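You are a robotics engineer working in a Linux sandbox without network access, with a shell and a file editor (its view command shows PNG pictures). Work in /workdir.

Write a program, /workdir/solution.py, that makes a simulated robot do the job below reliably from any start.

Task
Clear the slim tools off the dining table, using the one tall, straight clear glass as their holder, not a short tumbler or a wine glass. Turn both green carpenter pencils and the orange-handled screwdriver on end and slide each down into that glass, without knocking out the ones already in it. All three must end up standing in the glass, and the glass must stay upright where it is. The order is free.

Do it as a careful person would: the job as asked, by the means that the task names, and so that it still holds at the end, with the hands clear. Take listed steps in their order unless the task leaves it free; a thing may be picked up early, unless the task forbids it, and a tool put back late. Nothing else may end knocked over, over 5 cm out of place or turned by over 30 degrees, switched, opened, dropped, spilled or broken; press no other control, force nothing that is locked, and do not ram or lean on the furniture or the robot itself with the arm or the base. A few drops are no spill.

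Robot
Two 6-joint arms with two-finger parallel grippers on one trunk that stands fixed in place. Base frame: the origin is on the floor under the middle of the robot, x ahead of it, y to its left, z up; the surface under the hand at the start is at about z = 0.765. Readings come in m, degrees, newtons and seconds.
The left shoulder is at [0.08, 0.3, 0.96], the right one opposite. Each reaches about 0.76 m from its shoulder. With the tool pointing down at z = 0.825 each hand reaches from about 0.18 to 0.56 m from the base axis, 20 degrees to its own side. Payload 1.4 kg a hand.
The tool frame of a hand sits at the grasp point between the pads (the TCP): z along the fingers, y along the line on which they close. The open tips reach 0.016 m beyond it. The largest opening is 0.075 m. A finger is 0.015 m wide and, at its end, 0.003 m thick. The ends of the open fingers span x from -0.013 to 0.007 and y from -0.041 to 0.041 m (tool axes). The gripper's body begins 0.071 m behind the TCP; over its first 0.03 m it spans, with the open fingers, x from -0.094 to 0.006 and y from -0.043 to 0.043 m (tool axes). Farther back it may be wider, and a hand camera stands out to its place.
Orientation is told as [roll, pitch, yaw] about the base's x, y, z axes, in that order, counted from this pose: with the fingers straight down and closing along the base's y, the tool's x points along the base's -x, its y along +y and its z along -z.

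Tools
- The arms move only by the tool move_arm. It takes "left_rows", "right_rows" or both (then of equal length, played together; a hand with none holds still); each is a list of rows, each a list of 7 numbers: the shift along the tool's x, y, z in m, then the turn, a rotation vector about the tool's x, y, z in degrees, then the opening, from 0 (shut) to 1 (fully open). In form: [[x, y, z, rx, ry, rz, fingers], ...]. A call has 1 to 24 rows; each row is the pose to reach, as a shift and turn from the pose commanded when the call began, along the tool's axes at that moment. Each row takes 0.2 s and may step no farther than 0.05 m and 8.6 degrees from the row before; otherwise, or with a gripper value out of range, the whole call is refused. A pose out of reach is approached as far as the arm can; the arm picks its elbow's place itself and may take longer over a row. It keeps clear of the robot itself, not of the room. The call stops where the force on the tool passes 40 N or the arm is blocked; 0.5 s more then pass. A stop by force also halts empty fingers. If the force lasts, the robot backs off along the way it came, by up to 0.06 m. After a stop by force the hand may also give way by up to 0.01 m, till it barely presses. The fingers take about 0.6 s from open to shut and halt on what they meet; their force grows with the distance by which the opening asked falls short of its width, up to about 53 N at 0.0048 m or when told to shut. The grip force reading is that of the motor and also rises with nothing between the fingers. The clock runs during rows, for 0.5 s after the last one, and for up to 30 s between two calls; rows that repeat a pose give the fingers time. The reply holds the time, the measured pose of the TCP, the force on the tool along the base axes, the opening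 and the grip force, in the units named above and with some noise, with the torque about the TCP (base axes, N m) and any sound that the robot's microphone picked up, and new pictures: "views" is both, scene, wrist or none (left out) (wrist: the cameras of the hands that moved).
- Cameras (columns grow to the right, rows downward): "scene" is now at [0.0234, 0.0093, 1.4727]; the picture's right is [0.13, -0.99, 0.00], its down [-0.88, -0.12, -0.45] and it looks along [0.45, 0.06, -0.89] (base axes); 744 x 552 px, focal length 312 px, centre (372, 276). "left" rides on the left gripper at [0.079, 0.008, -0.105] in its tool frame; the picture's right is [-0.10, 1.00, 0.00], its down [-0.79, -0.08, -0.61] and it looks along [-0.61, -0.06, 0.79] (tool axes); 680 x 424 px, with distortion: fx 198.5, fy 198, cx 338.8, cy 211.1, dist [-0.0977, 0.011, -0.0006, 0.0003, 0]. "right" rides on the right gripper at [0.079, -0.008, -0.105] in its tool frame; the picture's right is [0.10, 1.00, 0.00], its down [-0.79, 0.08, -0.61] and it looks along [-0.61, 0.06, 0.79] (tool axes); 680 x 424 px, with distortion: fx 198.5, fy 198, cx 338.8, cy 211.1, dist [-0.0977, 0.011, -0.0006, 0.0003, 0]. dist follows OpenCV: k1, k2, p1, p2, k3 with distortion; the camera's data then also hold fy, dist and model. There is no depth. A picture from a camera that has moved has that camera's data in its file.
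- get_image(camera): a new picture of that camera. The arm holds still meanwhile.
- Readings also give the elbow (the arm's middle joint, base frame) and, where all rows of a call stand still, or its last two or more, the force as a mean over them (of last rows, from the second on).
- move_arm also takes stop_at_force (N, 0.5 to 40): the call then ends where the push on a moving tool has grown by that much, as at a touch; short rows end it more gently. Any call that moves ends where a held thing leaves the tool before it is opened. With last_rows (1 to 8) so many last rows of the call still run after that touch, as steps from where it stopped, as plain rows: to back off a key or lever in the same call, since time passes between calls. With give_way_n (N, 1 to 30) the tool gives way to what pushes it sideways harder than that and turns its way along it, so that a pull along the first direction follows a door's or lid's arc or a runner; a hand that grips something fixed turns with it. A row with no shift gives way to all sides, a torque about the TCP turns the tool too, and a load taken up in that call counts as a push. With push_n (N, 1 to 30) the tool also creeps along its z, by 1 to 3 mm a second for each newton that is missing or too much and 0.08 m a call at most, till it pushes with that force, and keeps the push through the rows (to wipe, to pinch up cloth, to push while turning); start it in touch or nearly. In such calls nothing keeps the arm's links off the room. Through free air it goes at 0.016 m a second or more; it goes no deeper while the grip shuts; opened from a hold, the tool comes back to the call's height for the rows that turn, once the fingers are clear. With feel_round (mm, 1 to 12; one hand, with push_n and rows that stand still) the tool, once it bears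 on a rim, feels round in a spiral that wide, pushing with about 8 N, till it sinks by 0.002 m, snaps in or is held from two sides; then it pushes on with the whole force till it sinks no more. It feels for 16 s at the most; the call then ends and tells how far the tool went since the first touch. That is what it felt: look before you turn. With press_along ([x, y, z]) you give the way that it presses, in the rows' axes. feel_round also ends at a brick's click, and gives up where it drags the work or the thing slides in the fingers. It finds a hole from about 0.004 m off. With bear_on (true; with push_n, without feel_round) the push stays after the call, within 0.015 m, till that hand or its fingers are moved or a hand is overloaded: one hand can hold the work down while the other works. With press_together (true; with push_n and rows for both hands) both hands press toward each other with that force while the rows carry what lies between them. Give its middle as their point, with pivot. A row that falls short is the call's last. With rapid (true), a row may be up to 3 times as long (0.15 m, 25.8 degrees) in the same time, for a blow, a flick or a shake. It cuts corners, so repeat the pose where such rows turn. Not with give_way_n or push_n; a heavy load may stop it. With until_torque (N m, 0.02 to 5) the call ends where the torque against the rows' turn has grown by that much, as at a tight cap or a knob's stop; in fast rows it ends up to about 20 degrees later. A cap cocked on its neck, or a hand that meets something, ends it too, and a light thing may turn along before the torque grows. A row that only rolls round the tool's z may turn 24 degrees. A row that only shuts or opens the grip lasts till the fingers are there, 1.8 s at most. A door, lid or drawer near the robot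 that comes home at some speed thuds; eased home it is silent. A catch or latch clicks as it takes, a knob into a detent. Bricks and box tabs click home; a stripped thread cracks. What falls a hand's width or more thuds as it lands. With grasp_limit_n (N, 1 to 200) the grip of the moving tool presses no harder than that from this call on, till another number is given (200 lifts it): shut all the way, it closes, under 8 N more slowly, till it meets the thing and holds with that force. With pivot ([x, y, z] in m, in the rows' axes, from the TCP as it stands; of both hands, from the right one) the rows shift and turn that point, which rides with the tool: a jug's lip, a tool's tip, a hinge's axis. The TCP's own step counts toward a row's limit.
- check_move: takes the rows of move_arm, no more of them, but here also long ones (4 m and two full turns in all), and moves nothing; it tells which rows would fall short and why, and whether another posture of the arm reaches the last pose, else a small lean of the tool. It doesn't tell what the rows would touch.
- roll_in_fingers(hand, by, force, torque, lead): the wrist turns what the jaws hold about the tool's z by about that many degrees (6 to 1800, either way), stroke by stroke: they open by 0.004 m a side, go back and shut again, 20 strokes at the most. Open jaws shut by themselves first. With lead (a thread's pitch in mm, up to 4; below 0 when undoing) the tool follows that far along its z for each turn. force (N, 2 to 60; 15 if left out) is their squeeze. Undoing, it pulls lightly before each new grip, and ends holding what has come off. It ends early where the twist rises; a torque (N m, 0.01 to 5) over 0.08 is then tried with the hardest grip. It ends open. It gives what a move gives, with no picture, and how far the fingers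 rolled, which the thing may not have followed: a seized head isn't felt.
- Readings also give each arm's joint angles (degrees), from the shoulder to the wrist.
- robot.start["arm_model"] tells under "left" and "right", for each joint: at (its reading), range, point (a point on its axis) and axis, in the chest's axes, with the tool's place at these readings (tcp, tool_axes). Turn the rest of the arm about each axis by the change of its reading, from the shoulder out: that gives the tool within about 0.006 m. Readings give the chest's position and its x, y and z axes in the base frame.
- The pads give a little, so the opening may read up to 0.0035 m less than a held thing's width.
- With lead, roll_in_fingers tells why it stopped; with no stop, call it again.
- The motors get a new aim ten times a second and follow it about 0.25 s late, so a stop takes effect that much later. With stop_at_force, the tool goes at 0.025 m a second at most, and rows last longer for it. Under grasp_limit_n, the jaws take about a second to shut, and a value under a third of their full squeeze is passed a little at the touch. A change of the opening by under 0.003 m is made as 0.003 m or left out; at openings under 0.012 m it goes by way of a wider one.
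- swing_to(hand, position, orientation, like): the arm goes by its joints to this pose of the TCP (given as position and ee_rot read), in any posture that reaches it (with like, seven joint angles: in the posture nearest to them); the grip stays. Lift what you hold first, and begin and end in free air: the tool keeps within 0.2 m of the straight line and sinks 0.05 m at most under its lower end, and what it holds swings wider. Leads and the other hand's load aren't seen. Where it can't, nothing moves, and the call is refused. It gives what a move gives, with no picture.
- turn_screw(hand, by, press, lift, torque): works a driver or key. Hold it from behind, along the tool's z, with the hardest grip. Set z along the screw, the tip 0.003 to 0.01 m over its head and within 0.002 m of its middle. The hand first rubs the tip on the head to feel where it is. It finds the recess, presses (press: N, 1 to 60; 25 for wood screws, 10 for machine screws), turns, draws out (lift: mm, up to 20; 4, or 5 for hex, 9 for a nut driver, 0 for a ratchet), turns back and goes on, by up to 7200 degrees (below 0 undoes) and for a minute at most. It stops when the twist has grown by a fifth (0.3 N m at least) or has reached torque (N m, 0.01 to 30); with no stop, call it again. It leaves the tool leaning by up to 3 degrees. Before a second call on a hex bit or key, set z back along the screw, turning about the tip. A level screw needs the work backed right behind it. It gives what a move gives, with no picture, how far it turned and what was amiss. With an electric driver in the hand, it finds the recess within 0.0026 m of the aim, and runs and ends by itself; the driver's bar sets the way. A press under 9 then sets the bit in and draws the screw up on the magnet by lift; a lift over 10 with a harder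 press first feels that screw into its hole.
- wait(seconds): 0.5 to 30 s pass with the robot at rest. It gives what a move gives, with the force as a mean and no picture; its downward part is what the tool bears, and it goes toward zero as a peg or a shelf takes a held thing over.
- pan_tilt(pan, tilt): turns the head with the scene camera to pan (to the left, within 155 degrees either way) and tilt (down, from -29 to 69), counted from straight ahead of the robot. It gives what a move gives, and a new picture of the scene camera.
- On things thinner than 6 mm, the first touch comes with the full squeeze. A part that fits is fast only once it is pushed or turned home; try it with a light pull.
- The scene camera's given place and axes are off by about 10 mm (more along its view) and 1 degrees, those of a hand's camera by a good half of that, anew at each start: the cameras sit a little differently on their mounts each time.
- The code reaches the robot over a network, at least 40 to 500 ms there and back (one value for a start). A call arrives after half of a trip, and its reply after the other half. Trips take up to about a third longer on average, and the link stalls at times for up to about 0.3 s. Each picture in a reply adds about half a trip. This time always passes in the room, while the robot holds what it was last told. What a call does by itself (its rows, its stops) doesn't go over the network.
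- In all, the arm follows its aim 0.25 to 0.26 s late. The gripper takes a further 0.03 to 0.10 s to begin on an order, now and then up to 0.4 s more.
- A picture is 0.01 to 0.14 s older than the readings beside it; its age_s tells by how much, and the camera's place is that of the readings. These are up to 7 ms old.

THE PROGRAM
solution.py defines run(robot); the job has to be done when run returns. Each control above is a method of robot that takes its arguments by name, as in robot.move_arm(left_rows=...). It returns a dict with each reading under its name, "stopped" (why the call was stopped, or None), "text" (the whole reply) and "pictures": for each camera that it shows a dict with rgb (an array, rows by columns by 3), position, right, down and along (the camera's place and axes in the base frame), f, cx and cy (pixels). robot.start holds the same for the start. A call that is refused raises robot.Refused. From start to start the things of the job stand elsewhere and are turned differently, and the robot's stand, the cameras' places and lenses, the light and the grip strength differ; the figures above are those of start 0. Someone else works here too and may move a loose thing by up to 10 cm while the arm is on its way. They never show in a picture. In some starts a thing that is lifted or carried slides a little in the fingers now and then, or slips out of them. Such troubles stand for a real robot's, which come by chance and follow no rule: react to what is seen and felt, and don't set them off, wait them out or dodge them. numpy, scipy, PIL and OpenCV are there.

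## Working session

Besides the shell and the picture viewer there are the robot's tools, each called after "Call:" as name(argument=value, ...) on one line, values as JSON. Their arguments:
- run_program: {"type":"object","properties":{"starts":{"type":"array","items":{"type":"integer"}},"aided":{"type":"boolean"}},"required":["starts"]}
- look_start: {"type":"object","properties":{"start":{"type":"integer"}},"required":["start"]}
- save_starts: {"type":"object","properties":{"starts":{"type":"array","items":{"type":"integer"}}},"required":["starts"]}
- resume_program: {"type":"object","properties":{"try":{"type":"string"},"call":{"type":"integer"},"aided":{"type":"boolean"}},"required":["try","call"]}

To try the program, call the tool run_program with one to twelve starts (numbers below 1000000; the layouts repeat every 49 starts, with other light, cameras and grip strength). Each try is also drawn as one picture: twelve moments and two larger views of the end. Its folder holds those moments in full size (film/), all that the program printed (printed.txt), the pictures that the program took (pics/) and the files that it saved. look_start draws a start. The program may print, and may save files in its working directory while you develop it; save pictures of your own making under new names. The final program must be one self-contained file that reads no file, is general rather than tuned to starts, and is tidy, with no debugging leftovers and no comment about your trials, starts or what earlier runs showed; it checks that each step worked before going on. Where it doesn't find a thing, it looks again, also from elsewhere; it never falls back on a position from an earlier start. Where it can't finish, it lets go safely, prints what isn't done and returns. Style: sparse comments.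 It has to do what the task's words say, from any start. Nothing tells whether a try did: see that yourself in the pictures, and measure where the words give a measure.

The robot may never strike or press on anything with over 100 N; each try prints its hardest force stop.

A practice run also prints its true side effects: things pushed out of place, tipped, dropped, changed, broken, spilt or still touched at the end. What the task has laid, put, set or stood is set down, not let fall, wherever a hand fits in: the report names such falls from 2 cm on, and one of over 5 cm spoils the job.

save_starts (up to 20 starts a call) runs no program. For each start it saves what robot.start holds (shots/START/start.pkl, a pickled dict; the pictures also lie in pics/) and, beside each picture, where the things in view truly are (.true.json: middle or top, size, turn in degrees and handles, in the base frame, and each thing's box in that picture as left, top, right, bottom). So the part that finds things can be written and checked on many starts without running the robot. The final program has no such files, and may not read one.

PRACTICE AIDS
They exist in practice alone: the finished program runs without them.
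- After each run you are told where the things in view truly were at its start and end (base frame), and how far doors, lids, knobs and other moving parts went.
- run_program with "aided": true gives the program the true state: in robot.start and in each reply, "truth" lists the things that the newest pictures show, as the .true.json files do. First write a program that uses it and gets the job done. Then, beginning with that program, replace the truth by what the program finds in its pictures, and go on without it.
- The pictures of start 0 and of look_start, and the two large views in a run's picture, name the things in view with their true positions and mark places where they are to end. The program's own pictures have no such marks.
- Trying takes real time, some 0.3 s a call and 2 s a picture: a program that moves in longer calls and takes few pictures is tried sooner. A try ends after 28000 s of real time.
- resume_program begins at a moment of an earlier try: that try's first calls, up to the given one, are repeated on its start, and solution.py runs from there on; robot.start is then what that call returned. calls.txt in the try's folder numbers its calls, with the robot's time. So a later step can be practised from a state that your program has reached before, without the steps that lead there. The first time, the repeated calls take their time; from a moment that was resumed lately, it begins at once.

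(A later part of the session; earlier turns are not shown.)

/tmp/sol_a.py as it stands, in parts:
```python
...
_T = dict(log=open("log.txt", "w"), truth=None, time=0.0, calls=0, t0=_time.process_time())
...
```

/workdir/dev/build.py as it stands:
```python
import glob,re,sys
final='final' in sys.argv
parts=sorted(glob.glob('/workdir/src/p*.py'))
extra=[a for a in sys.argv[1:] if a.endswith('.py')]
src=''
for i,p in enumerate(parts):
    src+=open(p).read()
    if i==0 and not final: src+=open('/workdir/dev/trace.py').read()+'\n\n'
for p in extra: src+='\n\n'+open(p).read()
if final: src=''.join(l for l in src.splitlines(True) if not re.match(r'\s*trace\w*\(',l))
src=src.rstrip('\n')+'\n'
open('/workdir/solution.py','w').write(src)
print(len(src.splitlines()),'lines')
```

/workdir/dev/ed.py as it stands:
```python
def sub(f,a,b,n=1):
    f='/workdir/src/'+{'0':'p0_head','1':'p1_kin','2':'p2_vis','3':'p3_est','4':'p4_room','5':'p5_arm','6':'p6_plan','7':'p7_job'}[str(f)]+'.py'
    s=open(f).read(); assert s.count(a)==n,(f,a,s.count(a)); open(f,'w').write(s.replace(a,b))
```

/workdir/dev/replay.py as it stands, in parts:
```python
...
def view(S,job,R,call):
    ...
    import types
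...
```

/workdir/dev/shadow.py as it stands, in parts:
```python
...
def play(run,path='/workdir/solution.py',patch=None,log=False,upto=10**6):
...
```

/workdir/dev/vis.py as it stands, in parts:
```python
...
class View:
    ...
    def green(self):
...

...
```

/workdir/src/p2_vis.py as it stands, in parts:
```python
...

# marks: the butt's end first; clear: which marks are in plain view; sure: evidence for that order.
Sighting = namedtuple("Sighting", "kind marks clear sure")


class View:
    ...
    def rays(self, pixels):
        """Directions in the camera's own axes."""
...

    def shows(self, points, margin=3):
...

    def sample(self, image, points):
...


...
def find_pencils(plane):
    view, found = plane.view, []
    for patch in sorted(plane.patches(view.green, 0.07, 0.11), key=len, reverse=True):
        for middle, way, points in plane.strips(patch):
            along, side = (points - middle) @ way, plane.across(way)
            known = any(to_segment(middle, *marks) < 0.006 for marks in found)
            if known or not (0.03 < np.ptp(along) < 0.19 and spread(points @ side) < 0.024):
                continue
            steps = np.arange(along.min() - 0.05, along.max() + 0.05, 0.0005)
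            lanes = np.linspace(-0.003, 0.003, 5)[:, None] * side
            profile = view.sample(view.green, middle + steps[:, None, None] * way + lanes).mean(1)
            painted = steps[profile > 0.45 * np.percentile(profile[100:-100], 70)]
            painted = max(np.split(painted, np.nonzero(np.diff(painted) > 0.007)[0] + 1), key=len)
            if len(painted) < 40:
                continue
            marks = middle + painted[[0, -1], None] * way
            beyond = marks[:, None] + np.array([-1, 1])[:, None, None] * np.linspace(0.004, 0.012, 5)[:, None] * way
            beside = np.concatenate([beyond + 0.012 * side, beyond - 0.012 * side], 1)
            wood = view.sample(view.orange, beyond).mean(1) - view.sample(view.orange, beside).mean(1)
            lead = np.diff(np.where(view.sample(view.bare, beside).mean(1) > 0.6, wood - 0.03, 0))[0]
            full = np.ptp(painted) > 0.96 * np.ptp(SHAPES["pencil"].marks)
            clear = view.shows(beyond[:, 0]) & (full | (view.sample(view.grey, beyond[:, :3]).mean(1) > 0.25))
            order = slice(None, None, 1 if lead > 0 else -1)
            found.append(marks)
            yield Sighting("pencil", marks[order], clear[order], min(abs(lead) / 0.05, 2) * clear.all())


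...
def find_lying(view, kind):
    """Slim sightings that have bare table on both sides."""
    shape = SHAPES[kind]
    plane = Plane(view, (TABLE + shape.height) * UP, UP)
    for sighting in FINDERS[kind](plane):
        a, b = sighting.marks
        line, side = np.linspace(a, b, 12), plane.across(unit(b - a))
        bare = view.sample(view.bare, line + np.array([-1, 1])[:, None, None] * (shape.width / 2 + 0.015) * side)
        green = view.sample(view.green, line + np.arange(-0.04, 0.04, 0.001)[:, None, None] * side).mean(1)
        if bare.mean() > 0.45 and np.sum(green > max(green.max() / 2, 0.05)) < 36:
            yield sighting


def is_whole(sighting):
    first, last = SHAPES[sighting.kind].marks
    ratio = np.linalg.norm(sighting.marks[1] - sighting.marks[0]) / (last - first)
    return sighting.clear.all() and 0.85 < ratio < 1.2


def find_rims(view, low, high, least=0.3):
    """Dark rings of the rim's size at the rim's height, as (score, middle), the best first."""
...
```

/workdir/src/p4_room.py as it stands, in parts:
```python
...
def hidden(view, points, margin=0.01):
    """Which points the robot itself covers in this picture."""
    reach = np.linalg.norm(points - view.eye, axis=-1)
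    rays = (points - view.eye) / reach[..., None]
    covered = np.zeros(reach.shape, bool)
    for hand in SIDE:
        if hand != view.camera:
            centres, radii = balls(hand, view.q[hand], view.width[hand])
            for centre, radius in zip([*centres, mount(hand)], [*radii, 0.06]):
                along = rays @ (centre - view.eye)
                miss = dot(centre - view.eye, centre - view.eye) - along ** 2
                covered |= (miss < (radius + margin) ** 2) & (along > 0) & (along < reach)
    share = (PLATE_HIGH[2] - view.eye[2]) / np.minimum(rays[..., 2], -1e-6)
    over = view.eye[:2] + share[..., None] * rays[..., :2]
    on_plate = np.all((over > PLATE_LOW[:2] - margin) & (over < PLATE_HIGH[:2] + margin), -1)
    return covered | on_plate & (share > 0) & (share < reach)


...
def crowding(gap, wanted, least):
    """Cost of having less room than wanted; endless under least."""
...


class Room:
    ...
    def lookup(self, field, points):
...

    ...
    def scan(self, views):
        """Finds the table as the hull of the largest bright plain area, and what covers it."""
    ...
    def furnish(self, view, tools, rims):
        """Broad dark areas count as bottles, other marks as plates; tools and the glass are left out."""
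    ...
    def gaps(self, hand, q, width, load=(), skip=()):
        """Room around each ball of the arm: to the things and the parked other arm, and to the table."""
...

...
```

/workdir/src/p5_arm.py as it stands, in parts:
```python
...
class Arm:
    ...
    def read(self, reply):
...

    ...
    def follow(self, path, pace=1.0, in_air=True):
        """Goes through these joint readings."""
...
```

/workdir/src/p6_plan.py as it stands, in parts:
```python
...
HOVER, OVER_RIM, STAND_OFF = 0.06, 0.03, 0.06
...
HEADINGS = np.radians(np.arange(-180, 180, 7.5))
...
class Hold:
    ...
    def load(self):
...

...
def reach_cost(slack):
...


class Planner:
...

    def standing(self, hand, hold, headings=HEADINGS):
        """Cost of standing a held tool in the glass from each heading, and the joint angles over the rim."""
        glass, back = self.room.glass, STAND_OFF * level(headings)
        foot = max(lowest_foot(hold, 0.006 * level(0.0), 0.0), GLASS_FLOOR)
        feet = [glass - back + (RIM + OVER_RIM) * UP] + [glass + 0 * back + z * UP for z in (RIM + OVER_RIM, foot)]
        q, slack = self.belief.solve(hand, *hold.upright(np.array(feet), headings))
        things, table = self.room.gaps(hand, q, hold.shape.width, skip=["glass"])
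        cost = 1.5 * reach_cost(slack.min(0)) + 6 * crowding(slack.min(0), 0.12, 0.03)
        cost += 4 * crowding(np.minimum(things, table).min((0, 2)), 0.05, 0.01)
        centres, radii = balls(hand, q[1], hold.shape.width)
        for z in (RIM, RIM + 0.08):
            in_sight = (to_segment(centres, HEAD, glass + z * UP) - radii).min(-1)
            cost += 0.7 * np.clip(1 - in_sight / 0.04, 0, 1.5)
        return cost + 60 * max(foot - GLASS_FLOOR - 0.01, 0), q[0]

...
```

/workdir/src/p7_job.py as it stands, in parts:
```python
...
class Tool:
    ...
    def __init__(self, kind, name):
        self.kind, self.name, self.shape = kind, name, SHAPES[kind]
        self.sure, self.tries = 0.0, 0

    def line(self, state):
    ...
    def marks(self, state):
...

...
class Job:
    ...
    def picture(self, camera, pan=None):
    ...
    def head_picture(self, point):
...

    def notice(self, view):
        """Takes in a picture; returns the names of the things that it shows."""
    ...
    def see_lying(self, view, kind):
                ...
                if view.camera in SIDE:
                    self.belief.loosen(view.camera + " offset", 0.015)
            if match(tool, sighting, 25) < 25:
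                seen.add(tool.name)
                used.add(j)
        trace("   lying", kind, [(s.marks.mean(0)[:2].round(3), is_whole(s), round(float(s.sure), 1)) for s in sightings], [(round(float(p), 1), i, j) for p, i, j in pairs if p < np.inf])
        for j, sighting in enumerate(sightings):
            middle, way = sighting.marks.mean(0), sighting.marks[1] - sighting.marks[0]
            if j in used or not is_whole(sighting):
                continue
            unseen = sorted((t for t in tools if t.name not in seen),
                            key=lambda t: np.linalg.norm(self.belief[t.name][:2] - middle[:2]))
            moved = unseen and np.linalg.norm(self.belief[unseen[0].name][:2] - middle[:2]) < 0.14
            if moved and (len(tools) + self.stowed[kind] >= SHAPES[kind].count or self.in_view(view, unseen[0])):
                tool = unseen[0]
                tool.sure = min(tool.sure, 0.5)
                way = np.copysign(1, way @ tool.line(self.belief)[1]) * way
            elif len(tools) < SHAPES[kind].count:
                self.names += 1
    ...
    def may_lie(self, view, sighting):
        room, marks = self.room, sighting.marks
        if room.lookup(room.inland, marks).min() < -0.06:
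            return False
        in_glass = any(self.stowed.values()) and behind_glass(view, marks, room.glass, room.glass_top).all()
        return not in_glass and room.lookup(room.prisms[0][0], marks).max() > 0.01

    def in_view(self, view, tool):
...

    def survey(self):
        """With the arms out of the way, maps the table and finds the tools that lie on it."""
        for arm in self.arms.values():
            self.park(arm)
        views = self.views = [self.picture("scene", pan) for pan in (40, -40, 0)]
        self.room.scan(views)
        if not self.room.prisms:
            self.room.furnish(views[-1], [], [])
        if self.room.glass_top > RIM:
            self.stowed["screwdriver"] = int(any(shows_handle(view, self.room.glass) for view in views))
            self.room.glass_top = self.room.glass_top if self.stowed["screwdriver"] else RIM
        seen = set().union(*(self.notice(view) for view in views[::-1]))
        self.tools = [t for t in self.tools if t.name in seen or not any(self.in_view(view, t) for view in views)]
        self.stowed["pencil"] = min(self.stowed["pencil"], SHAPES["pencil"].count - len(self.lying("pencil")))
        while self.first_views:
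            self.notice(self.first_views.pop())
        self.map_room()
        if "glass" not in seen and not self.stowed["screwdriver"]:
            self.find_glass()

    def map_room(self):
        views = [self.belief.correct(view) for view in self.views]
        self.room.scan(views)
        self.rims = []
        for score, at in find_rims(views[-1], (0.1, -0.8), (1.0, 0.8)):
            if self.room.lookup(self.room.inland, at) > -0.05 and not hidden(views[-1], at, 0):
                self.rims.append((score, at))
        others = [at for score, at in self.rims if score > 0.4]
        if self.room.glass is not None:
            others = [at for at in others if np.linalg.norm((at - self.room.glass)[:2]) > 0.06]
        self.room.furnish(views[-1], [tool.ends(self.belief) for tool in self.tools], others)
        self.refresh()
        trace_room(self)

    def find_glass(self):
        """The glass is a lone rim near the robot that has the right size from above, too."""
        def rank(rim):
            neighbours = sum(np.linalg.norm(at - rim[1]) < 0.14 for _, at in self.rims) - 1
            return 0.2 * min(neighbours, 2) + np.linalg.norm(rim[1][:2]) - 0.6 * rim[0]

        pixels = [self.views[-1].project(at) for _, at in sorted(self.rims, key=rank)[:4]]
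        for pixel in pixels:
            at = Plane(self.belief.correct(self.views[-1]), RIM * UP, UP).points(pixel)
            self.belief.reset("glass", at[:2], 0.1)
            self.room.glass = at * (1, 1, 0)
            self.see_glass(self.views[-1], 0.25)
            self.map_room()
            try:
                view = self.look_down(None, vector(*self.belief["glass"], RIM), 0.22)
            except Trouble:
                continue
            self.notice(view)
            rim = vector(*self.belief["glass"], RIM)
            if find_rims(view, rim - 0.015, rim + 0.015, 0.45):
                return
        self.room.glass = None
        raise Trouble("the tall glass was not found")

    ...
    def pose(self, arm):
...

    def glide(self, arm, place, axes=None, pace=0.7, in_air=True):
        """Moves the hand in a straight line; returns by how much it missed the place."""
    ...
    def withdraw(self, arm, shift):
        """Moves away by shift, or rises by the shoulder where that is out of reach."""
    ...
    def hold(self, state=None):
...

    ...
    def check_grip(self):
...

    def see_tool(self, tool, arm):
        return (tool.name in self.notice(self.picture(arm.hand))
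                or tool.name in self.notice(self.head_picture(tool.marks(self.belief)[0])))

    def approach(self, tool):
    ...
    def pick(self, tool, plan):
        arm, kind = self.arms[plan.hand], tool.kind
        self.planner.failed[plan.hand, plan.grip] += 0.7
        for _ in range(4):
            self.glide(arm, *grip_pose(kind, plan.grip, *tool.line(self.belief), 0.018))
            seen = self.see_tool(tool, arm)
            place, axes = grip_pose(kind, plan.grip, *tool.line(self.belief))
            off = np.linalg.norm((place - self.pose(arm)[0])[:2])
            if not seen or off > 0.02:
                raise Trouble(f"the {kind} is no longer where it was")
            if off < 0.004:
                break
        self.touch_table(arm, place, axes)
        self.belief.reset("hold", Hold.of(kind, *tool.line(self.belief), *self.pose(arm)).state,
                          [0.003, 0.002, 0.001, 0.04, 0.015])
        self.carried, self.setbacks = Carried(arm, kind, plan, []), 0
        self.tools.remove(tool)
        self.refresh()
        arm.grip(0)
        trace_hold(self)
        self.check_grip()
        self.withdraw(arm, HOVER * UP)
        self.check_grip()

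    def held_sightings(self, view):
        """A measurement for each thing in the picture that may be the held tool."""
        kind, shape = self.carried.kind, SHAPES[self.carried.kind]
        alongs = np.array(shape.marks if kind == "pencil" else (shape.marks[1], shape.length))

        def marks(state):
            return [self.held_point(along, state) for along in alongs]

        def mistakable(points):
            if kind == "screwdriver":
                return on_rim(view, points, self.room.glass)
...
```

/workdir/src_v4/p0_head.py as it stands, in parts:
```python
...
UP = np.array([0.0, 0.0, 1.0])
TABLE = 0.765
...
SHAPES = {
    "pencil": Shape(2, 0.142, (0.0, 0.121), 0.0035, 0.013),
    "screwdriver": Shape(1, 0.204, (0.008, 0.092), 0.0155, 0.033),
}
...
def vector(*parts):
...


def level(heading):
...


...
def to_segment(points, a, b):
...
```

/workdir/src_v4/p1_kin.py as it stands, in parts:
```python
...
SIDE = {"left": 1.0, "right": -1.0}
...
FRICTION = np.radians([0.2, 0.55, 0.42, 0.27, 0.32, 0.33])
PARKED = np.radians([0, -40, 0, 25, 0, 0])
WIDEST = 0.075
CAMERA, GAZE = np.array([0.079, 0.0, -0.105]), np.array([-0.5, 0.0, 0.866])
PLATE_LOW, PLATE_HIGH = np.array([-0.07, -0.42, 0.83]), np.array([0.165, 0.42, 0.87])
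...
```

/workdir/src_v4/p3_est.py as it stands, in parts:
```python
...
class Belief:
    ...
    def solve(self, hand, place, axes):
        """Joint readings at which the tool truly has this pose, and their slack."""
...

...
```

```bash
cd /workdir; cp -r src src_v5; cd dev; python3 - <<'E'
from ed import sub
sub(1,'''PARKED = np.radians([0, -40, 0, 25, 0, 0])
''','''PARKED, BOWED = np.radians([[0, -40, 0, 25, 0, 0], [0, 25, -55, 20, 0, 0]])
''')
# partial sightings
sub(2,'''# marks: the butt's end first; clear: which marks are in plain view; sure: evidence for that order.
Sighting = namedtuple("Sighting", "kind marks clear sure")
''','''# marks: the butt's end first; clear: which marks are in plain view; sure: evidence for that order;
# cut: one end goes on behind the robot.
Sighting = namedtuple("Sighting", "kind marks clear sure cut", defaults=[False])
''')
sub(2,'''            lead = np.diff(np.where(view.sample(view.bare, beside).mean(1) > 0.6, wood - 0.03, 0))[0]
            full = np.ptp(painted) > 0.96 * np.ptp(SHAPES["pencil"].marks)
            clear = view.shows(beyond[:, 0]) & (full | (view.sample(view.grey, beyond[:, :3]).mean(1) > 0.25))
            order = slice(None, None, 1 if lead > 0 else -1)
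''','''            lead = np.diff(np.where(view.sample(view.bare, beside).mean(1) > 0.6, wood - 0.03, 0))[0]
            full = np.ptp(painted) > 0.96 * np.ptp(SHAPES["pencil"].marks)
            clear = view.shows(beyond[:, 0]) & (full | (view.sample(view.grey, beyond[:, :3]).mean(1) > 0.25))
            order = slice(None, None, 1 if lead > 0 else -1)
''')
sub(2,'''        if bare.mean() > 0.45 and np.sum(green > max(green.max() / 2, 0.05)) < 36:
            yield sighting
''','''        if bare.mean() > 0.45 and np.sum(green > max(green.max() / 2, 0.05)) < 36:
            if kind == "pencil" and np.linalg.norm(b - a) < 0.96 * np.ptp(shape.marks):
                covered = hidden(view, sighting.marks)
                clear = sighting.clear & ~covered
                sighting = sighting._replace(clear=clear, cut=covered.any() and clear.any())
            yield sighting
''')
sub(7,'''            if j in used or not is_whole(sighting):
                continue
''','''            if j in used or not (is_whole(sighting) or sighting.cut):
                continue
''')
sub(7,'''        return not in_glass and room.lookup(room.prisms[0][0], marks).max() > 0.01
''','''        (bottles, top), sight = room.prisms[0], np.linspace(marks, view.eye, 40)
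        on_bottle = np.any((room.lookup(bottles, sight) < 0.01) & (sight[..., 2] < top), 0).all()
        return not in_glass and not on_bottle
''')
sub(7,'''        self.sure, self.tries = 0.0, 0
''','''        self.sure, self.tries, self.missed = 0.0, 0, False
''')
sub(7,'''        views = self.views = [self.picture("scene", pan) for pan in (40, -40, 0)]
        self.room.scan(views)
        if not self.room.prisms:
            self.room.furnish(views[-1], [], [])
''','''        views = self.views = [self.picture("scene", pan) for pan in (40, -40, 0)]
        self.room.scan(views)
        if not self.room.prisms:
            self.room.furnish(views[-1], [], [])
        for arm in self.arms.values():
            self.look_aside(arm)
''')
sub(7,'''        self.tools = [t for t in self.tools if t.name in seen or not any(self.in_view(view, t) for view in views)]
''','''        self.tools = [tool for tool in self.tools
                      if tool.name in seen or not (tool.missed or any(self.in_view(view, tool) for view in views))]
''')
sub(7,'''    def map_room(self):
''','''    def look_aside(self, arm):
        """Where the table goes on beside the robot, looks behind the parked arm."""
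        beside = vector(0.1, 0.5 * SIDE[arm.hand], TABLE)
        if min(-self.room.lookup(self.room.inland, beside), self.room.lookup(self.room.prisms[0][0], beside)) < 0.07:
            arm.follow([BOWED], 1.5)
            self.views.insert(0, self.picture("scene", 85 * SIDE[arm.hand]))
            arm.follow([PARKED], 1.5)
            self.room.scan(self.views)
            self.room.furnish(self.views[-1], [], [])

    def map_room(self):
''')
sub(7,'''            if find_rims(view, rim - 0.015, rim + 0.015, 0.45):
                return
''','''            if find_rims(view, rim - 0.015, rim + 0.015, 0.45):
                self.map_room()
                return
''')
sub(7,'''        return (tool.name in self.notice(self.picture(arm.hand))
                or tool.name in self.notice(self.head_picture(tool.marks(self.belief)[0])))
''','''        seen = (tool.name in self.notice(self.picture(arm.hand))
                or tool.name in self.notice(self.head_picture(tool.marks(self.belief)[0])))
        tool.missed = not seen
        return seen
''')
sub(7,'''        self.check_grip()
        self.withdraw(arm, HOVER * UP)
        self.check_grip()
''','''        self.check_grip()
        self.draw_out()
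        self.withdraw(arm, HOVER * UP)
        self.check_grip()

    def draw_out(self):
        """Draws the held tool out from under the robot's plate, if it lies there."""
        arm = self.carried.arm
        place, axes = self.pose(arm)
        shift = self.planner.way_out(arm.hand, place, axes, self.hold())
        if shift.any():
            self.glide(arm, place + 0.015 * UP)
            self.glide(arm, place + 0.015 * UP + shift)
''')
sub(6,'''    def standing(self, hand, hold, headings=HEADINGS):
''','''    def way_out(self, hand, place, axes, hold):
        """The level shift after which a tool that was just gripped can rise past the robot's plate."""
        shifts = np.concatenate([length * level(HEADINGS[::2]) for length in np.arange(0, 0.16, 0.015)])
        ends = place + shifts[:, None] + np.array(hold.load())[:, :3] @ axes.T
        free = self.room.lookup(self.room.fixed[0][0], ends).min(1) > 0.015
        if free[0]:
            return shifts[0]
        cost = np.where(free, 10 * np.linalg.norm(shifts, axis=1), np.inf)
        for share, rise in ((0.5, 0.015), (1, 0.015), (1, HOVER + 0.015)):
            q, slack = self.belief.solve(hand, place + share * shifts + rise * UP, axes)
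            cost += reach_cost(slack) + crowding(self.room.gaps(hand, q, hold.shape.width)[0].min(1), 0.03, 0.002)
        return shifts[cost.argmin()]

    def standing(self, hand, hold, headings=HEADINGS):
''')
E
cd ..; python3 dev/build.py; cat > dev/y7.py <<'E'
# placeable pencil sightings in the recorded looks that match no lying pencil
from shadow import *
import collections
N=collections.Counter()
def patch(S):
    f=S.Job.see_lying
    def g(job,view,kind):
        if kind=='pencil':
            ts=[t for t in (S._T['truth'] or []) if 'pencil' in t['name'] and t['centre'][2]<0.775]
            for s in S.find_lying(view,kind):
                if (S.is_whole(s) or s.cut) and job.may_lie(view,s):
                    d=min([S.to_segment(s.marks.mean(0),*(t['centre']+k*0.07*S.level(np.radians(t['yaw'])) for k in(-1,1))) for t in ts]+[1])
                    N[bool(s.cut),bool(d<0.05)]+=1
                    if d>0.05 or s.cut: print(RUN,S._T['calls'],view.camera,'cut' if s.cut else 'whole',s.marks[:,:2].round(3).tolist(),s.clear,round(float(d),3),flush=True)
        return f(job,view,kind)
    S.Job.see_lying=g
for RUN in sys.argv[1:]:
    try: play(RUN,patch=patch)
    except Exception as e: print(RUN,'failed',repr(e))
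print(N)
E
cd dev; ls cache | tr '\n' ' '; time OMP_NUM_THREADS=1 python3 y7.py 030_start42 030_start91 030_start45 030_start48 2>&1 | cut -c1-150 | awk 'NR<45 || /Counter/'
```

```text
1821 lines
012_start7.pkl 013_start11.pkl 013_start14.pkl 013_start15.pkl 013_start16.pkl 013_start18.pkl 013_start19.pkl 013_start20.pkl 013_start21.pkl 024_start49.pkl 024_start50.pkl 024_start51.pkl 024_start52.pkl 024_start53.pkl 024_start54.pkl 024_start55.pkl 024_start56.pkl 024_start57.pkl 024_start58.pkl 024_start59.pkl 024_start60.pkl 025_start55.pkl 025_start58.pkl 025_start61.pkl 025_start62.pkl 025_start63.pkl 025_start64.pkl 025_start65.pkl 025_start66.pkl 025_start67.pkl 025_start68.pkl 025_start69.pkl 025_start70.pkl 026_start71.pkl 026_start72.pkl 026_start73.pkl 026_start74.pkl 026_start75.pkl 026_start76.pkl 026_start77.pkl 026_start78.pkl 026_start79.pkl 026_start80.pkl 026_start81.pkl 026_start82.pkl 027_start83.pkl 030_start42 6 scene cut [[0.198, -0.33], [0.272, -0.368]] [False  True] 0.01
030_start42 6 scene cut [[0.093, -0.503], [0.152, -0.504]] [False  True] 0.008
030_start42 6 scene cut [[0.198, -0.348], [0.272, -0.386]] [False  True] 0.006
030_start42 6 scene cut [[0.073, -0.52], [0.151, -0.525]] [False  True] 0.011
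030_start42 6 scene cut [[0.193, -0.34], [0.268, -0.379]] [False  True] 0.001
030_start42 15 scene cut [[0.183, -0.331], [0.258, -0.369]] [False  True] 0.002
030_start42 15 scene cut [[0.185, -0.332], [0.258, -0.369]] [False  True] 0.002
030_start42 15 scene cut [[0.062, -0.503], [0.137, -0.507]] [False  True] 0.006
030_start42 15 scene cut [[0.185, -0.333], [0.258, -0.371]] [False  True] 0.002
030_start42 19 right cut [[0.05, -0.506], [0.135, -0.506]] [False  True] 0.004
030_start42 21 scene cut [[0.188, -0.335], [0.26, -0.372]] [False  True] 0.001
030_start42 21 scene cut [[0.016, -0.502], [0.086, -0.507]] [ True False] 0.004
030_start42 30 right cut [[0.128, -0.511], [0.016, -0.508]] [ True False] 0.001
030_start42 71 scene cut [[0.05, -0.508], [0.125, -0.514]] [False  True] 0.001
030_start42 134 scene cut [[0.043, -0.509], [0.124, -0.516]] [False  True] 0.003
030_start91 6 scene cut [[0.106, -0.507], [0.169, -0.507]] [False  True] 0.006
030_start91 6 scene cut [[0.198, -0.336], [0.276, -0.374]] [False  True] 0.005
030_start91 10 right cut [[0.067, -0.503], [0.148, -0.499]] [False  True] 0.01
030_start91 15 scene cut [[0.182, -0.331], [0.258, -0.369]] [False  True] 0.002
030_start91 15 scene cut [[0.057, -0.503], [0.139, -0.507]] [False  True] 0.005
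030_start91 15 scene cut [[0.184, -0.331], [0.259, -0.369]] [False  True] 0.003
030_start91 15 scene cut [[0.184, -0.332], [0.259, -0.37]] [False  True] 0.002
030_start91 21 scene cut [[0.187, -0.335], [0.26, -0.372]] [False  True] 0.001
030_start91 21 scene cut [[0.088, -0.507], [0.016, -0.503]] [False  True] 0.003
030_start91 30 right cut [[0.062, -0.508], [0.128, -0.511]] [False  True] 0.001
030_start91 37 scene cut [[0.049, -0.507], [0.129, -0.512]] [False  True] 0.001
030_start91 50 scene cut [[0.046, -0.509], [0.128, -0.514]] [False  True] 0.002
030_start91 63 scene cut [[0.045, -0.509], [0.128, -0.516]] [False  True] 0.003
030_start91 76 scene cut [[0.046, -0.51], [0.127, -0.516]] [False  True] 0.003
030_start91 126 scene cut [[0.044, -0.511], [0.127, -0.517]] [False  True] 0.004
030_start45 18 scene cut [[0.262, -0.372], [0.271, -0.482]] [ True False] 0.001
Counter({(False, True): 81, (True, True): 31})
real	5m28.110s
user	5m33.754s
sys	0m7.114s
```

```bash
cd /workdir/dev; python3 - <<'E'
from ed import sub
sub(2,'''            if kind == "pencil" and np.linalg.norm(b - a) < 0.96 * np.ptp(shape.marks):
                covered = hidden(view, sighting.marks)
                clear = sighting.clear & ~covered
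                sighting = sighting._replace(clear=clear, cut=covered.any() and clear.any())
''','')
sub(2,'''            lead = np.diff(np.where(view.sample(view.bare, beside).mean(1) > 0.6, wood - 0.03, 0))[0]
            full = np.ptp(painted) > 0.96 * np.ptp(SHAPES["pencil"].marks)
            clear = view.shows(beyond[:, 0]) & (full | (view.sample(view.grey, beyond[:, :3]).mean(1) > 0.25))
            order = slice(None, None, 1 if lead > 0 else -1)
            found.append(marks)
            yield Sighting("pencil", marks[order], clear[order], min(abs(lead) / 0.05, 2) * clear.all())
''','''            full = np.ptp(painted) > 0.96 * np.ptp(SHAPES["pencil"].marks)
            covered = hidden(view, marks) & ~full
            lit = view.sample(view.grey, beyond[:, :3]).mean(1) > 0.25
            clear = view.shows(beyond[:, 0]) & (full | lit) & ~covered
            lead = np.diff(np.where((view.sample(view.bare, beside).mean(1) > 0.6) & ~covered, wood - 0.03, 0))[0]
            order = slice(None, None, 1 if lead > 0 else -1)
            found.append(marks)
            yield Sighting("pencil", marks[order], clear[order], min(abs(lead) / 0.05, 2) * np.all(clear | covered),
                           covered.any() and clear.any())
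''')
sub(4,'''    share = (PLATE_HIGH[2] - view.eye[2]) / np.minimum(rays[..., 2], -1e-6)
    over = view.eye[:2] + share[..., None] * rays[..., :2]
    on_plate = np.all((over > PLATE_LOW[:2] - margin) & (over < PLATE_HIGH[:2] + margin), -1)
    return covered | on_plate & (share > 0) & (share < reach)
''','''    for height in (PLATE_LOW[2], PLATE_HIGH[2]):
        share = (height - view.eye[2]) / np.minimum(rays[..., 2], -1e-6)
        over = view.eye[:2] + share[..., None] * rays[..., :2]
        on_plate = np.all((over > PLATE_LOW[:2] - margin) & (over < PLATE_HIGH[:2] + margin), -1)
        covered |= on_plate & (share > 0) & (share < reach)
    return covered
''')
s=open('y7.py').read()
s=s.replace("if d>0.05 or s.cut: print(RUN,S._T['calls'],view.camera,'cut' if s.cut else 'whole',s.marks[:,:2].round(3).tolist(),s.clear,round(float(d),3),flush=True)",
"""t=min(ts,key=lambda t:np.linalg.norm(t['centre']-s.marks.mean(0)),default=None)
                    ok=t is not None and (s.marks[1]-s.marks[0])@S.level(np.radians(t['yaw']))>0
                    if d>0.05 or s.cut and (not ok or '030' in RUN and view.camera!='scene'): print(RUN,S._T['calls'],view.camera,'cut' if s.cut else 'whole',s.marks[:,:2].round(3).tolist(),s.clear,round(float(d),3),'order',ok,round(float(s.sure),1),flush=True)""")
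open('y7.py','w').write(s)
E
cd ..; python3 dev/build.py; cd dev; time OMP_NUM_THREADS=1 python3 y7.py 030_start42 030_start91 030_start45 030_start48 $(ls cache | grep -E "^02[56]" | sed 's/.pkl//') 2>&1 | cut -c1-150 | awk 'NR<45 || /Counter/'
```

```text
1822 lines
Still running in the background as job /tmp/bash_jobs.1000/a6efd5617848 (pid 12627).
```

```bash
cat /tmp/bash_jobs.1000/a6efd5617848/stdout /tmp/bash_jobs.1000/a6efd5617848/stderr
```

```text
1822 lines
030_start42 19 right cut [[0.05, -0.506], [0.135, -0.506]] [False  True] 0.004 order True 0.6
030_start42 30 right cut [[0.016, -0.508], [0.128, -0.511]] [False  True] 0.001 order True 1.4
030_start91 10 right cut [[0.067, -0.503], [0.148, -0.499]] [False  True] 0.01 order True 0.7
030_start91 30 right cut [[0.062, -0.508], [0.128, -0.511]] [False  True] 0.001 order True 1.2
030_start91 44 right cut [[0.149, -0.31], [0.193, -0.332]] [False  True] 0.009 order True 1.7
030_start91 57 right cut [[0.149, -0.308], [0.194, -0.333]] [False  True] 0.009 order True 1.8
026_start82 6 left whole [[0.595, -0.369], [0.529, -0.288]] [ True  True] 0.062 order True 0.7
Counter({(False, True): 872, (True, True): 46, (False, False): 1})

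real	9m54.302s
user	10m1.224s
sys	0m9.295s
```

```bash
cd /workdir/dev; python3 - <<'E'
from ed import sub
sub(4,'''    for height in (PLATE_LOW[2], PLATE_HIGH[2]):
''','''    for height in (TABLE + 0.01, PLATE_LOW[2], PLATE_HIGH[2]):
''')
sub(4,'''"""Which points the robot itself covers in this picture."""''','''"""Which points the robot itself covers or shades in this picture."""''')
E
cd ..; python3 dev/build.py
```

```text
1822 lines
```

Call:
run_program(starts=[42,91,140,189,127,93,95,126], aided=true)

```text
start 42: the program ran to its end; ended at 95 s after 54 calls; force stops 0; side effects: none; picture: runs/031_start42/film.png
truly, at the start (base frame, m): carpenter pencil middle [0.215, -0.35, 0.768], turned -27.0 degrees; tall glass middle [0.301, -0.188, 0.84], turned -39.0 degrees; carpenter pencil middle [0.087, -0.51, 0.768], turned -3.0 degrees; cross screwdriver middle [0.474, -0.158, 0.78], turned -79.0 degrees; blue-rimmed plate middle [0.697, -0.414, 0.786], turned 44.0 degrees; blue-rimmed plate middle [0.696, -0.413, 0.78], turned 46.0 degrees; blue-rimmed plate middle [0.697, -0.413, 0.773], turned 46.0 degrees; tumbler middle [0.602, -0.687, 0.813], turned 46.0 degrees
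truly, at the end (base frame, m): carpenter pencil middle [0.215, -0.35, 0.768], turned -27.0 degrees; tall glass middle [0.301, -0.188, 0.84], turned -39.0 degrees; carpenter pencil middle [0.087, -0.51, 0.768], turned -3.0 degrees; cross screwdriver middle [0.474, -0.158, 0.78], turned -79.0 degrees
Setback: row 4 steps farther than a row can; nothing moved
Setback: row 4 steps farther than a row can; nothing moved
Setback: row 4 steps farther than a row can; nothing moved
Setback: row 4 steps farther than a row can; nothing moved
Setback: row 4 steps farther than a row can; nothing moved
Setback: row 4 steps farther than a row can; nothing moved
Setback: row 4 steps farther than a row can; nothing moved
Setback: row 4 steps farther than a row can; nothing moved
Setback: row 4 steps farther than a row can; nothing moved
Setback: row 4 steps farther than a row can; nothing moved
Setback: row 4 steps farther than a row can; nothing moved
Setback: row 4 steps farther than a row can; nothing moved
Setback: row 4 steps farther than a row can; nothing moved
Not done: 2 pencil and 1 screwdriver not in the glass

start 91: the program ran to its end; ended at 88 s after 54 calls; force stops 0; side effects: none; picture: runs/031_start91/film.png
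truly, at the start (base frame, m): carpenter pencil middle [0.215, -0.35, 0.768], turned -27.0 degrees; tall glass middle [0.301, -0.188, 0.84], turned -39.0 degrees; carpenter pencil middle [0.087, -0.51, 0.768], turned -3.0 degrees; cross screwdriver middle [0.474, -0.158, 0.78], turned -79.0 degrees; blue-rimmed plate middle [0.697, -0.414, 0.786], turned 44.0 degrees; blue-rimmed plate middle [0.696, -0.413, 0.78], turned 46.0 degrees; blue-rimmed plate middle [0.697, -0.413, 0.773], turned 46.0 degrees; tumbler middle [0.602, -0.687, 0.813], turned 46.0 degrees
truly, at the end (base frame, m): carpenter pencil middle [0.215, -0.35, 0.768], turned -27.0 degrees; tall glass middle [0.301, -0.188, 0.84], turned -39.0 degrees; carpenter pencil middle [0.087, -0.51, 0.768], turned -3.0 degrees; cross screwdriver middle [0.474, -0.158, 0.78], turned -79.0 degrees
Setback: row 4 steps farther than a row can; nothing moved
Setback: row 4 steps farther than a row can; nothing moved
Setback: row 4 steps farther than a row can; nothing moved
Setback: row 4 steps farther than a row can; nothing moved
Setback: row 4 steps farther than a row can; nothing moved
Setback: row 4 steps farther than a row can; nothing moved
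Setback: row 4 steps farther than a row can; nothing moved
Setback: row 4 steps farther than a row can; nothing moved
Setback: row 4 steps farther than a row can; nothing moved
Setback: row 4 steps farther than a row can; nothing moved
Setback: row 4 steps farther than a row can; nothing moved
Setback: row 4 steps farther than a row can; nothing moved
Setback: row 4 steps farther than a row can; nothing moved
Not done: 2 pencil and 1 screwdriver not in the glass

start 140: the program ran to its end; ended at 95 s after 54 calls; force stops 0; side effects: none; picture: runs/031_start140/film.png
truly, at the start (base frame, m): carpenter pencil middle [0.215, -0.35, 0.768], turned -27.0 degrees; tall glass middle [0.301, -0.188, 0.84], turned -39.0 degrees; carpenter pencil middle [0.087, -0.51, 0.768], turned -3.0 degrees; cross screwdriver middle [0.474, -0.158, 0.78], turned -79.0 degrees; blue-rimmed plate middle [0.697, -0.414, 0.786], turned 44.0 degrees; blue-rimmed plate middle [0.696, -0.413, 0.78], turned 46.0 degrees; blue-rimmed plate middle [0.697, -0.413, 0.773], turned 46.0 degrees; tumbler middle [0.602, -0.687, 0.813], turned 46.0 degrees
truly, at the end (base frame, m): carpenter pencil middle [0.215, -0.35, 0.768], turned -27.0 degrees; tall glass middle [0.301, -0.188, 0.84], turned -39.0 degrees; carpenter pencil middle [0.087, -0.51, 0.768], turned -3.0 degrees; cross screwdriver middle [0.474, -0.158, 0.78], turned -79.0 degrees
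Setback: row 4 steps farther than a row can; nothing moved
Setback: row 4 steps farther than a row can; nothing moved
Setback: row 4 steps farther than a row can; nothing moved
Setback: row 4 steps farther than a row can; nothing moved
Setback: row 4 steps farther than a row can; nothing moved
Setback: row 4 steps farther than a row can; nothing moved
Setback: row 4 steps farther than a row can; nothing moved
Setback: row 4 steps farther than a row can; nothing moved
Setback: row 4 steps farther than a row can; nothing moved
Setback: row 4 steps farther than a row can; nothing moved
Setback: row 4 steps farther than a row can; nothing moved
Setback: row 4 steps farther than a row can; nothing moved
Setback: row 4 steps farther than a row can; nothing moved
Not done: 2 pencil and 1 screwdriver not in the glass

start 189: the program ran to its end; ended at 107 s after 54 calls; force stops 0; side effects: none; picture: runs/031_start189/film.png
truly, at the start (base frame, m): carpenter pencil middle [0.215, -0.35, 0.768], turned -27.0 degrees; tall glass middle [0.301, -0.188, 0.84], turned -39.0 degrees; carpenter pencil middle [0.087, -0.51, 0.768], turned -3.0 degrees; cross screwdriver middle [0.474, -0.158, 0.78], turned -79.0 degrees; blue-rimmed plate middle [0.697, -0.414, 0.786], turned 44.0 degrees; blue-rimmed plate middle [0.696, -0.413, 0.78], turned 46.0 degrees; blue-rimmed plate middle [0.697, -0.413, 0.773], turned 46.0 degrees; tumbler middle [0.602, -0.687, 0.813], turned 46.0 degrees
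truly, at the end (base frame, m): carpenter pencil middle [0.215, -0.35, 0.768], turned -27.0 degrees; tall glass middle [0.301, -0.188, 0.84], turned -39.0 degrees; carpenter pencil middle [0.087, -0.51, 0.768], turned -3.0 degrees; cross screwdriver middle [0.474, -0.158, 0.78], turned -79.0 degrees
Setback: row 4 steps farther than a row can; nothing moved
Setback: row 4 steps farther than a row can; nothing moved
Setback: row 4 steps farther than a row can; nothing moved
Setback: row 4 steps farther than a row can; nothing moved
Setback: row 4 steps farther than a row can; nothing moved
Setback: row 4 steps farther than a row can; nothing moved
Setback: row 4 steps farther than a row can; nothing moved
Setback: row 4 steps farther than a row can; nothing moved
Setback: row 4 steps farther than a row can; nothing moved
Setback: row 4 steps farther than a row can; nothing moved
Setback: row 4 steps farther than a row can; nothing moved
Setback: row 4 steps farther than a row can; nothing moved
Setback: row 4 steps farther than a row can; nothing moved
Not done: 2 pencil and 1 screwdriver not in the glass

start 127: the program ran to its end; ended at 97 s after 54 calls; force stops 0; side effects: none; picture: runs/031_start127/film.png
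truly, at the start (base frame, m): carpenter pencil middle [0.233, -0.13, 0.768], turned -102.0 degrees; tall glass middle [0.321, -0.195, 0.84], turned -148.0 degrees; carpenter pencil middle [0.225, -0.384, 0.768], turned 123.0 degrees; cross screwdriver middle [0.526, 0.05, 0.78], turned 171.0 degrees; blue-rimmed plate middle [0.626, -0.414, 0.786], turned 44.0 degrees; blue-rimmed plate middle [0.625, -0.413, 0.78], turned 46.0 degrees; blue-rimmed plate middle [0.626, -0.413, 0.773], turned 46.0 degrees; tumbler middle [0.531, -0.687, 0.813], turned 46.0 degrees
truly, at the end (base frame, m): carpenter pencil middle [0.233, -0.13, 0.768], turned -102.0 degrees; tall glass middle [0.321, -0.195, 0.84], turned -148.0 degrees; carpenter pencil middle [0.225, -0.384, 0.768], turned 123.0 degrees; cross screwdriver middle [0.526, 0.05, 0.78], turned 171.0 degrees
Setback: row 4 steps farther than a row can; nothing moved
Setback: row 4 steps farther than a row can; nothing moved
Setback: row 4 steps farther than a row can; nothing moved
Setback: row 4 steps farther than a row can; nothing moved
Setback: row 4 steps farther than a row can; nothing moved
Setback: row 4 steps farther than a row can; nothing moved
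Setback: row 4 steps farther than a row can; nothing moved
Setback: row 4 steps farther than a row can; nothing moved
Setback: row 4 steps farther than a row can; nothing moved
Setback: row 4 steps farther than a row can; nothing moved
Setback: row 4 steps farther than a row can; nothing moved
Setback: row 4 steps farther than a row can; nothing moved
Setback: row 4 steps farther than a row can; nothing moved
Not done: 2 pencil and 1 screwdriver not in the glass

start 93: the program ran to its end; ended at 102 s after 54 calls; force stops 0; side effects: none; picture: runs/031_start93/film.png
truly, at the start (base frame, m): carpenter pencil middle [0.426, -0.093, 0.768], turned -23.0 degrees; tall glass middle [0.475, 0.075, 0.84], turned 123.0 degrees; carpenter pencil middle [0.348, -0.199, 0.768], turned 75.0 degrees; cross screwdriver middle [0.572, 0.21, 0.78], turned 24.0 degrees; vegetable oil bottle middle [0.328, -0.45, 0.905], turned 56.0 degrees; elderflower bottle middle [0.266, -0.512, 0.918], turned 64.0 degrees; bottle tray middle [0.233, -0.544, 0.775], turned 45.0 degrees; wine glass middle [0.51, -0.605, 0.852], turned 48.0 degrees; condiment bottle middle [0.204, -0.574, 0.885], turned 40.0 degrees; wine glass middle [0.451, -0.662, 0.852], turned 47.0 degrees; tumbler middle [0.647, -0.562, 0.813], turned 51.0 degrees; tumbler middle [0.715, -0.502, 0.813], turned 51.0 degrees; wine glass middle [0.569, -0.664, 0.852], turned 49.0 degrees; tumbler middle [0.779, -0.434, 0.813], turned 47.0 degrees; balsamic bottle middle [0.141, -0.636, 0.913], turned 35.0 degrees; wine glass middle [0.512, -0.722, 0.852], turned 44.0 degrees
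truly, at the end (base frame, m): carpenter pencil middle [0.426, -0.093, 0.768], turned -23.0 degrees; tall glass middle [0.475, 0.075, 0.84], turned 123.0 degrees; carpenter pencil middle [0.348, -0.199, 0.768], turned 75.0 degrees; cross screwdriver middle [0.572, 0.21, 0.78], turned 24.0 degrees; lid middle [0.328, -0.45, 1.036], turned 56.0 degrees; lid middle [0.266, -0.512, 1.06], turned 64.0 degrees
Setback: row 4 steps farther than a row can; nothing moved
Setback: row 4 steps farther than a row can; nothing moved
Setback: row 4 steps farther than a row can; nothing moved
Setback: row 4 steps farther than a row can; nothing moved
Setback: row 4 steps farther than a row can; nothing moved
Setback: row 4 steps farther than a row can; nothing moved
Setback: row 4 steps farther than a row can; nothing moved
Setback: row 4 steps farther than a row can; nothing moved
Setback: row 4 steps farther than a row can; nothing moved
Setback: row 4 steps farther than a row can; nothing moved
Setback: row 4 steps farther than a row can; nothing moved
Setback: row 4 steps farther than a row can; nothing moved
Setback: row 4 steps farther than a row can; nothing moved
Not done: 2 pencil and 1 screwdriver not in the glass

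start 95: the program ran to its end; ended at 190 s after 92 calls; force stops 0; side effects: none; picture: runs/031_start95/film.png
truly, at the start (base frame, m): carpenter pencil middle [0.688, -0.053, 0.768], turned 55.0 degrees; tall glass middle [0.53, 0.034, 0.84], turned -102.0 degrees; carpenter pencil middle [0.729, -0.262, 0.768], turned 156.0 degrees; cross screwdriver middle [0.315, 0.319, 0.78], turned 3.0 degrees; blue-rimmed plate middle [0.661, 0.449, 0.786], turned 134.0 degrees; blue-rimmed plate middle [0.66, 0.449, 0.78], turned 136.0 degrees; blue-rimmed plate middle [0.66, 0.449, 0.773], turned 136.0 degrees
truly, at the end (base frame, m): carpenter pencil middle [0.444, 0.083, 0.768], turned 46.0 degrees; tall glass middle [0.53, 0.034, 0.84], turned -102.0 degrees; carpenter pencil middle [0.729, -0.262, 0.768], turned 156.0 degrees; cross screwdriver middle [0.315, 0.319, 0.78], turned 3.0 degrees
Setback: row 4 steps farther than a row can; nothing moved
Setback: row 4 steps farther than a row can; nothing moved
Setback: row 4 steps farther than a row can; nothing moved
Setback: row 4 steps farther than a row can; nothing moved
Setback: row 4 steps farther than a row can; nothing moved
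Setback: row 4 steps farther than a row can; nothing moved
Setback: row 4 steps farther than a row can; nothing moved
Setback: row 4 steps farther than a row can; nothing moved
Setback: row 4 steps farther than a row can; nothing moved
Setback: row 4 steps farther than a row can; nothing moved
Setback: row 4 steps farther than a row can; nothing moved
Setback: row 4 steps farther than a row can; nothing moved
Setback: row 4 steps farther than a row can; nothing moved
Not done: 2 pencil and 1 screwdriver not in the glass

start 126: the program ran to its end; ended at 91 s after 54 calls; force stops 0; side effects: none; picture: runs/031_start126/film.png
truly, at the start (base frame, m): carpenter pencil middle [0.336, 0.129, 0.768], turned 19.0 degrees; tall glass middle [0.318, 0.24, 0.84], turned -39.0 degrees; carpenter pencil middle [0.567, 0.122, 0.768], turned 73.0 degrees; cross screwdriver middle [0.207, 0.518, 0.78], turned -5.0 degrees; blue-rimmed plate middle [0.414, 0.697, 0.786], turned 134.0 degrees; blue-rimmed plate middle [0.413, 0.696, 0.78], turned 136.0 degrees; blue-rimmed plate middle [0.413, 0.697, 0.773], turned 136.0 degrees; tumbler middle [0.687, 0.602, 0.813], turned 136.0 degrees; vegetable oil bottle middle [0.768, 0.081, 0.905], turned 146.0 degrees; tumbler middle [0.753, 0.532, 0.813], turned 137.0 degrees
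truly, at the end (base frame, m): carpenter pencil middle [0.336, 0.129, 0.768], turned 19.0 degrees; tall glass middle [0.318, 0.24, 0.84], turned -39.0 degrees; carpenter pencil middle [0.567, 0.122, 0.768], turned 73.0 degrees; cross screwdriver middle [0.207, 0.518, 0.78], turned -5.0 degrees
Setback: row 4 steps farther than a row can; nothing moved
Setback: row 4 steps farther than a row can; nothing moved
Setback: row 4 steps farther than a row can; nothing moved
Setback: row 4 steps farther than a row can; nothing moved
Setback: row 4 steps farther than a row can; nothing moved
Setback: row 4 steps farther than a row can; nothing moved
Setback: row 4 steps farther than a row can; nothing moved
Setback: row 4 steps farther than a row can; nothing moved
Setback: row 4 steps farther than a row can; nothing moved
Setback: row 4 steps farther than a row can; nothing moved
Setback: row 4 steps farther than a row can; nothing moved
Setback: row 4 steps farther than a row can; nothing moved
Setback: row 4 steps farther than a row can; nothing moved
Not done: 2 pencil and 1 screwdriver not in the glass
```

```bash
cd /workdir/dev; python3 - <<'E'
from ed import sub
sub(7,'arm.follow([BOWED], 1.5)','arm.follow([BOWED])')
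sub(7,'arm.follow([PARKED], 1.5)','arm.follow([PARKED])')
E
cd ..; python3 dev/build.py
```

```text
1822 lines
```

Call:
run_program(starts=[42,91], aided=true)

```text
start 42: the program ran to its end; ended at 446 s after 199 calls; force stops 0; side effects: none; picture: runs/032_start42/film.png
truly, at the start (base frame, m): carpenter pencil middle [0.215, -0.35, 0.768], turned -27.0 degrees; tall glass middle [0.301, -0.188, 0.84], turned -39.0 degrees; carpenter pencil middle [0.087, -0.51, 0.768], turned -3.0 degrees; cross screwdriver middle [0.474, -0.158, 0.78], turned -79.0 degrees; blue-rimmed plate middle [0.697, -0.414, 0.786], turned 44.0 degrees; blue-rimmed plate middle [0.696, -0.413, 0.78], turned 46.0 degrees; blue-rimmed plate middle [0.697, -0.413, 0.773], turned 46.0 degrees; tumbler middle [0.602, -0.687, 0.813], turned 46.0 degrees
truly, at the end (base frame, m): carpenter pencil middle [0.301, -0.185, 0.847], turned 70.0 degrees; tall glass middle [0.301, -0.188, 0.84], turned -39.0 degrees; carpenter pencil middle [0.309, -0.179, 0.847], turned -103.0 degrees; cross screwdriver middle [0.294, -0.196, 0.877], turned -29.0 degrees
Setback: the pencil is no longer where it was
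All three stand in the glass.

start 91: the program ran to its end; ended at 369 s after 181 calls; force stops 0; side effects: none; picture: runs/032_start91/film.png
truly, at the start (base frame, m): carpenter pencil middle [0.215, -0.35, 0.768], turned -27.0 degrees; tall glass middle [0.301, -0.188, 0.84], turned -39.0 degrees; carpenter pencil middle [0.087, -0.51, 0.768], turned -3.0 degrees; cross screwdriver middle [0.474, -0.158, 0.78], turned -79.0 degrees; blue-rimmed plate middle [0.697, -0.414, 0.786], turned 44.0 degrees; blue-rimmed plate middle [0.696, -0.413, 0.78], turned 46.0 degrees; blue-rimmed plate middle [0.697, -0.413, 0.773], turned 46.0 degrees; tumbler middle [0.602, -0.687, 0.813], turned 46.0 degrees
truly, at the end (base frame, m): tall glass middle [0.301, -0.188, 0.84], turned -39.0 degrees; cross screwdriver middle [0.295, -0.188, 0.879], turned -85.0 degrees
All three stand in the glass.
```

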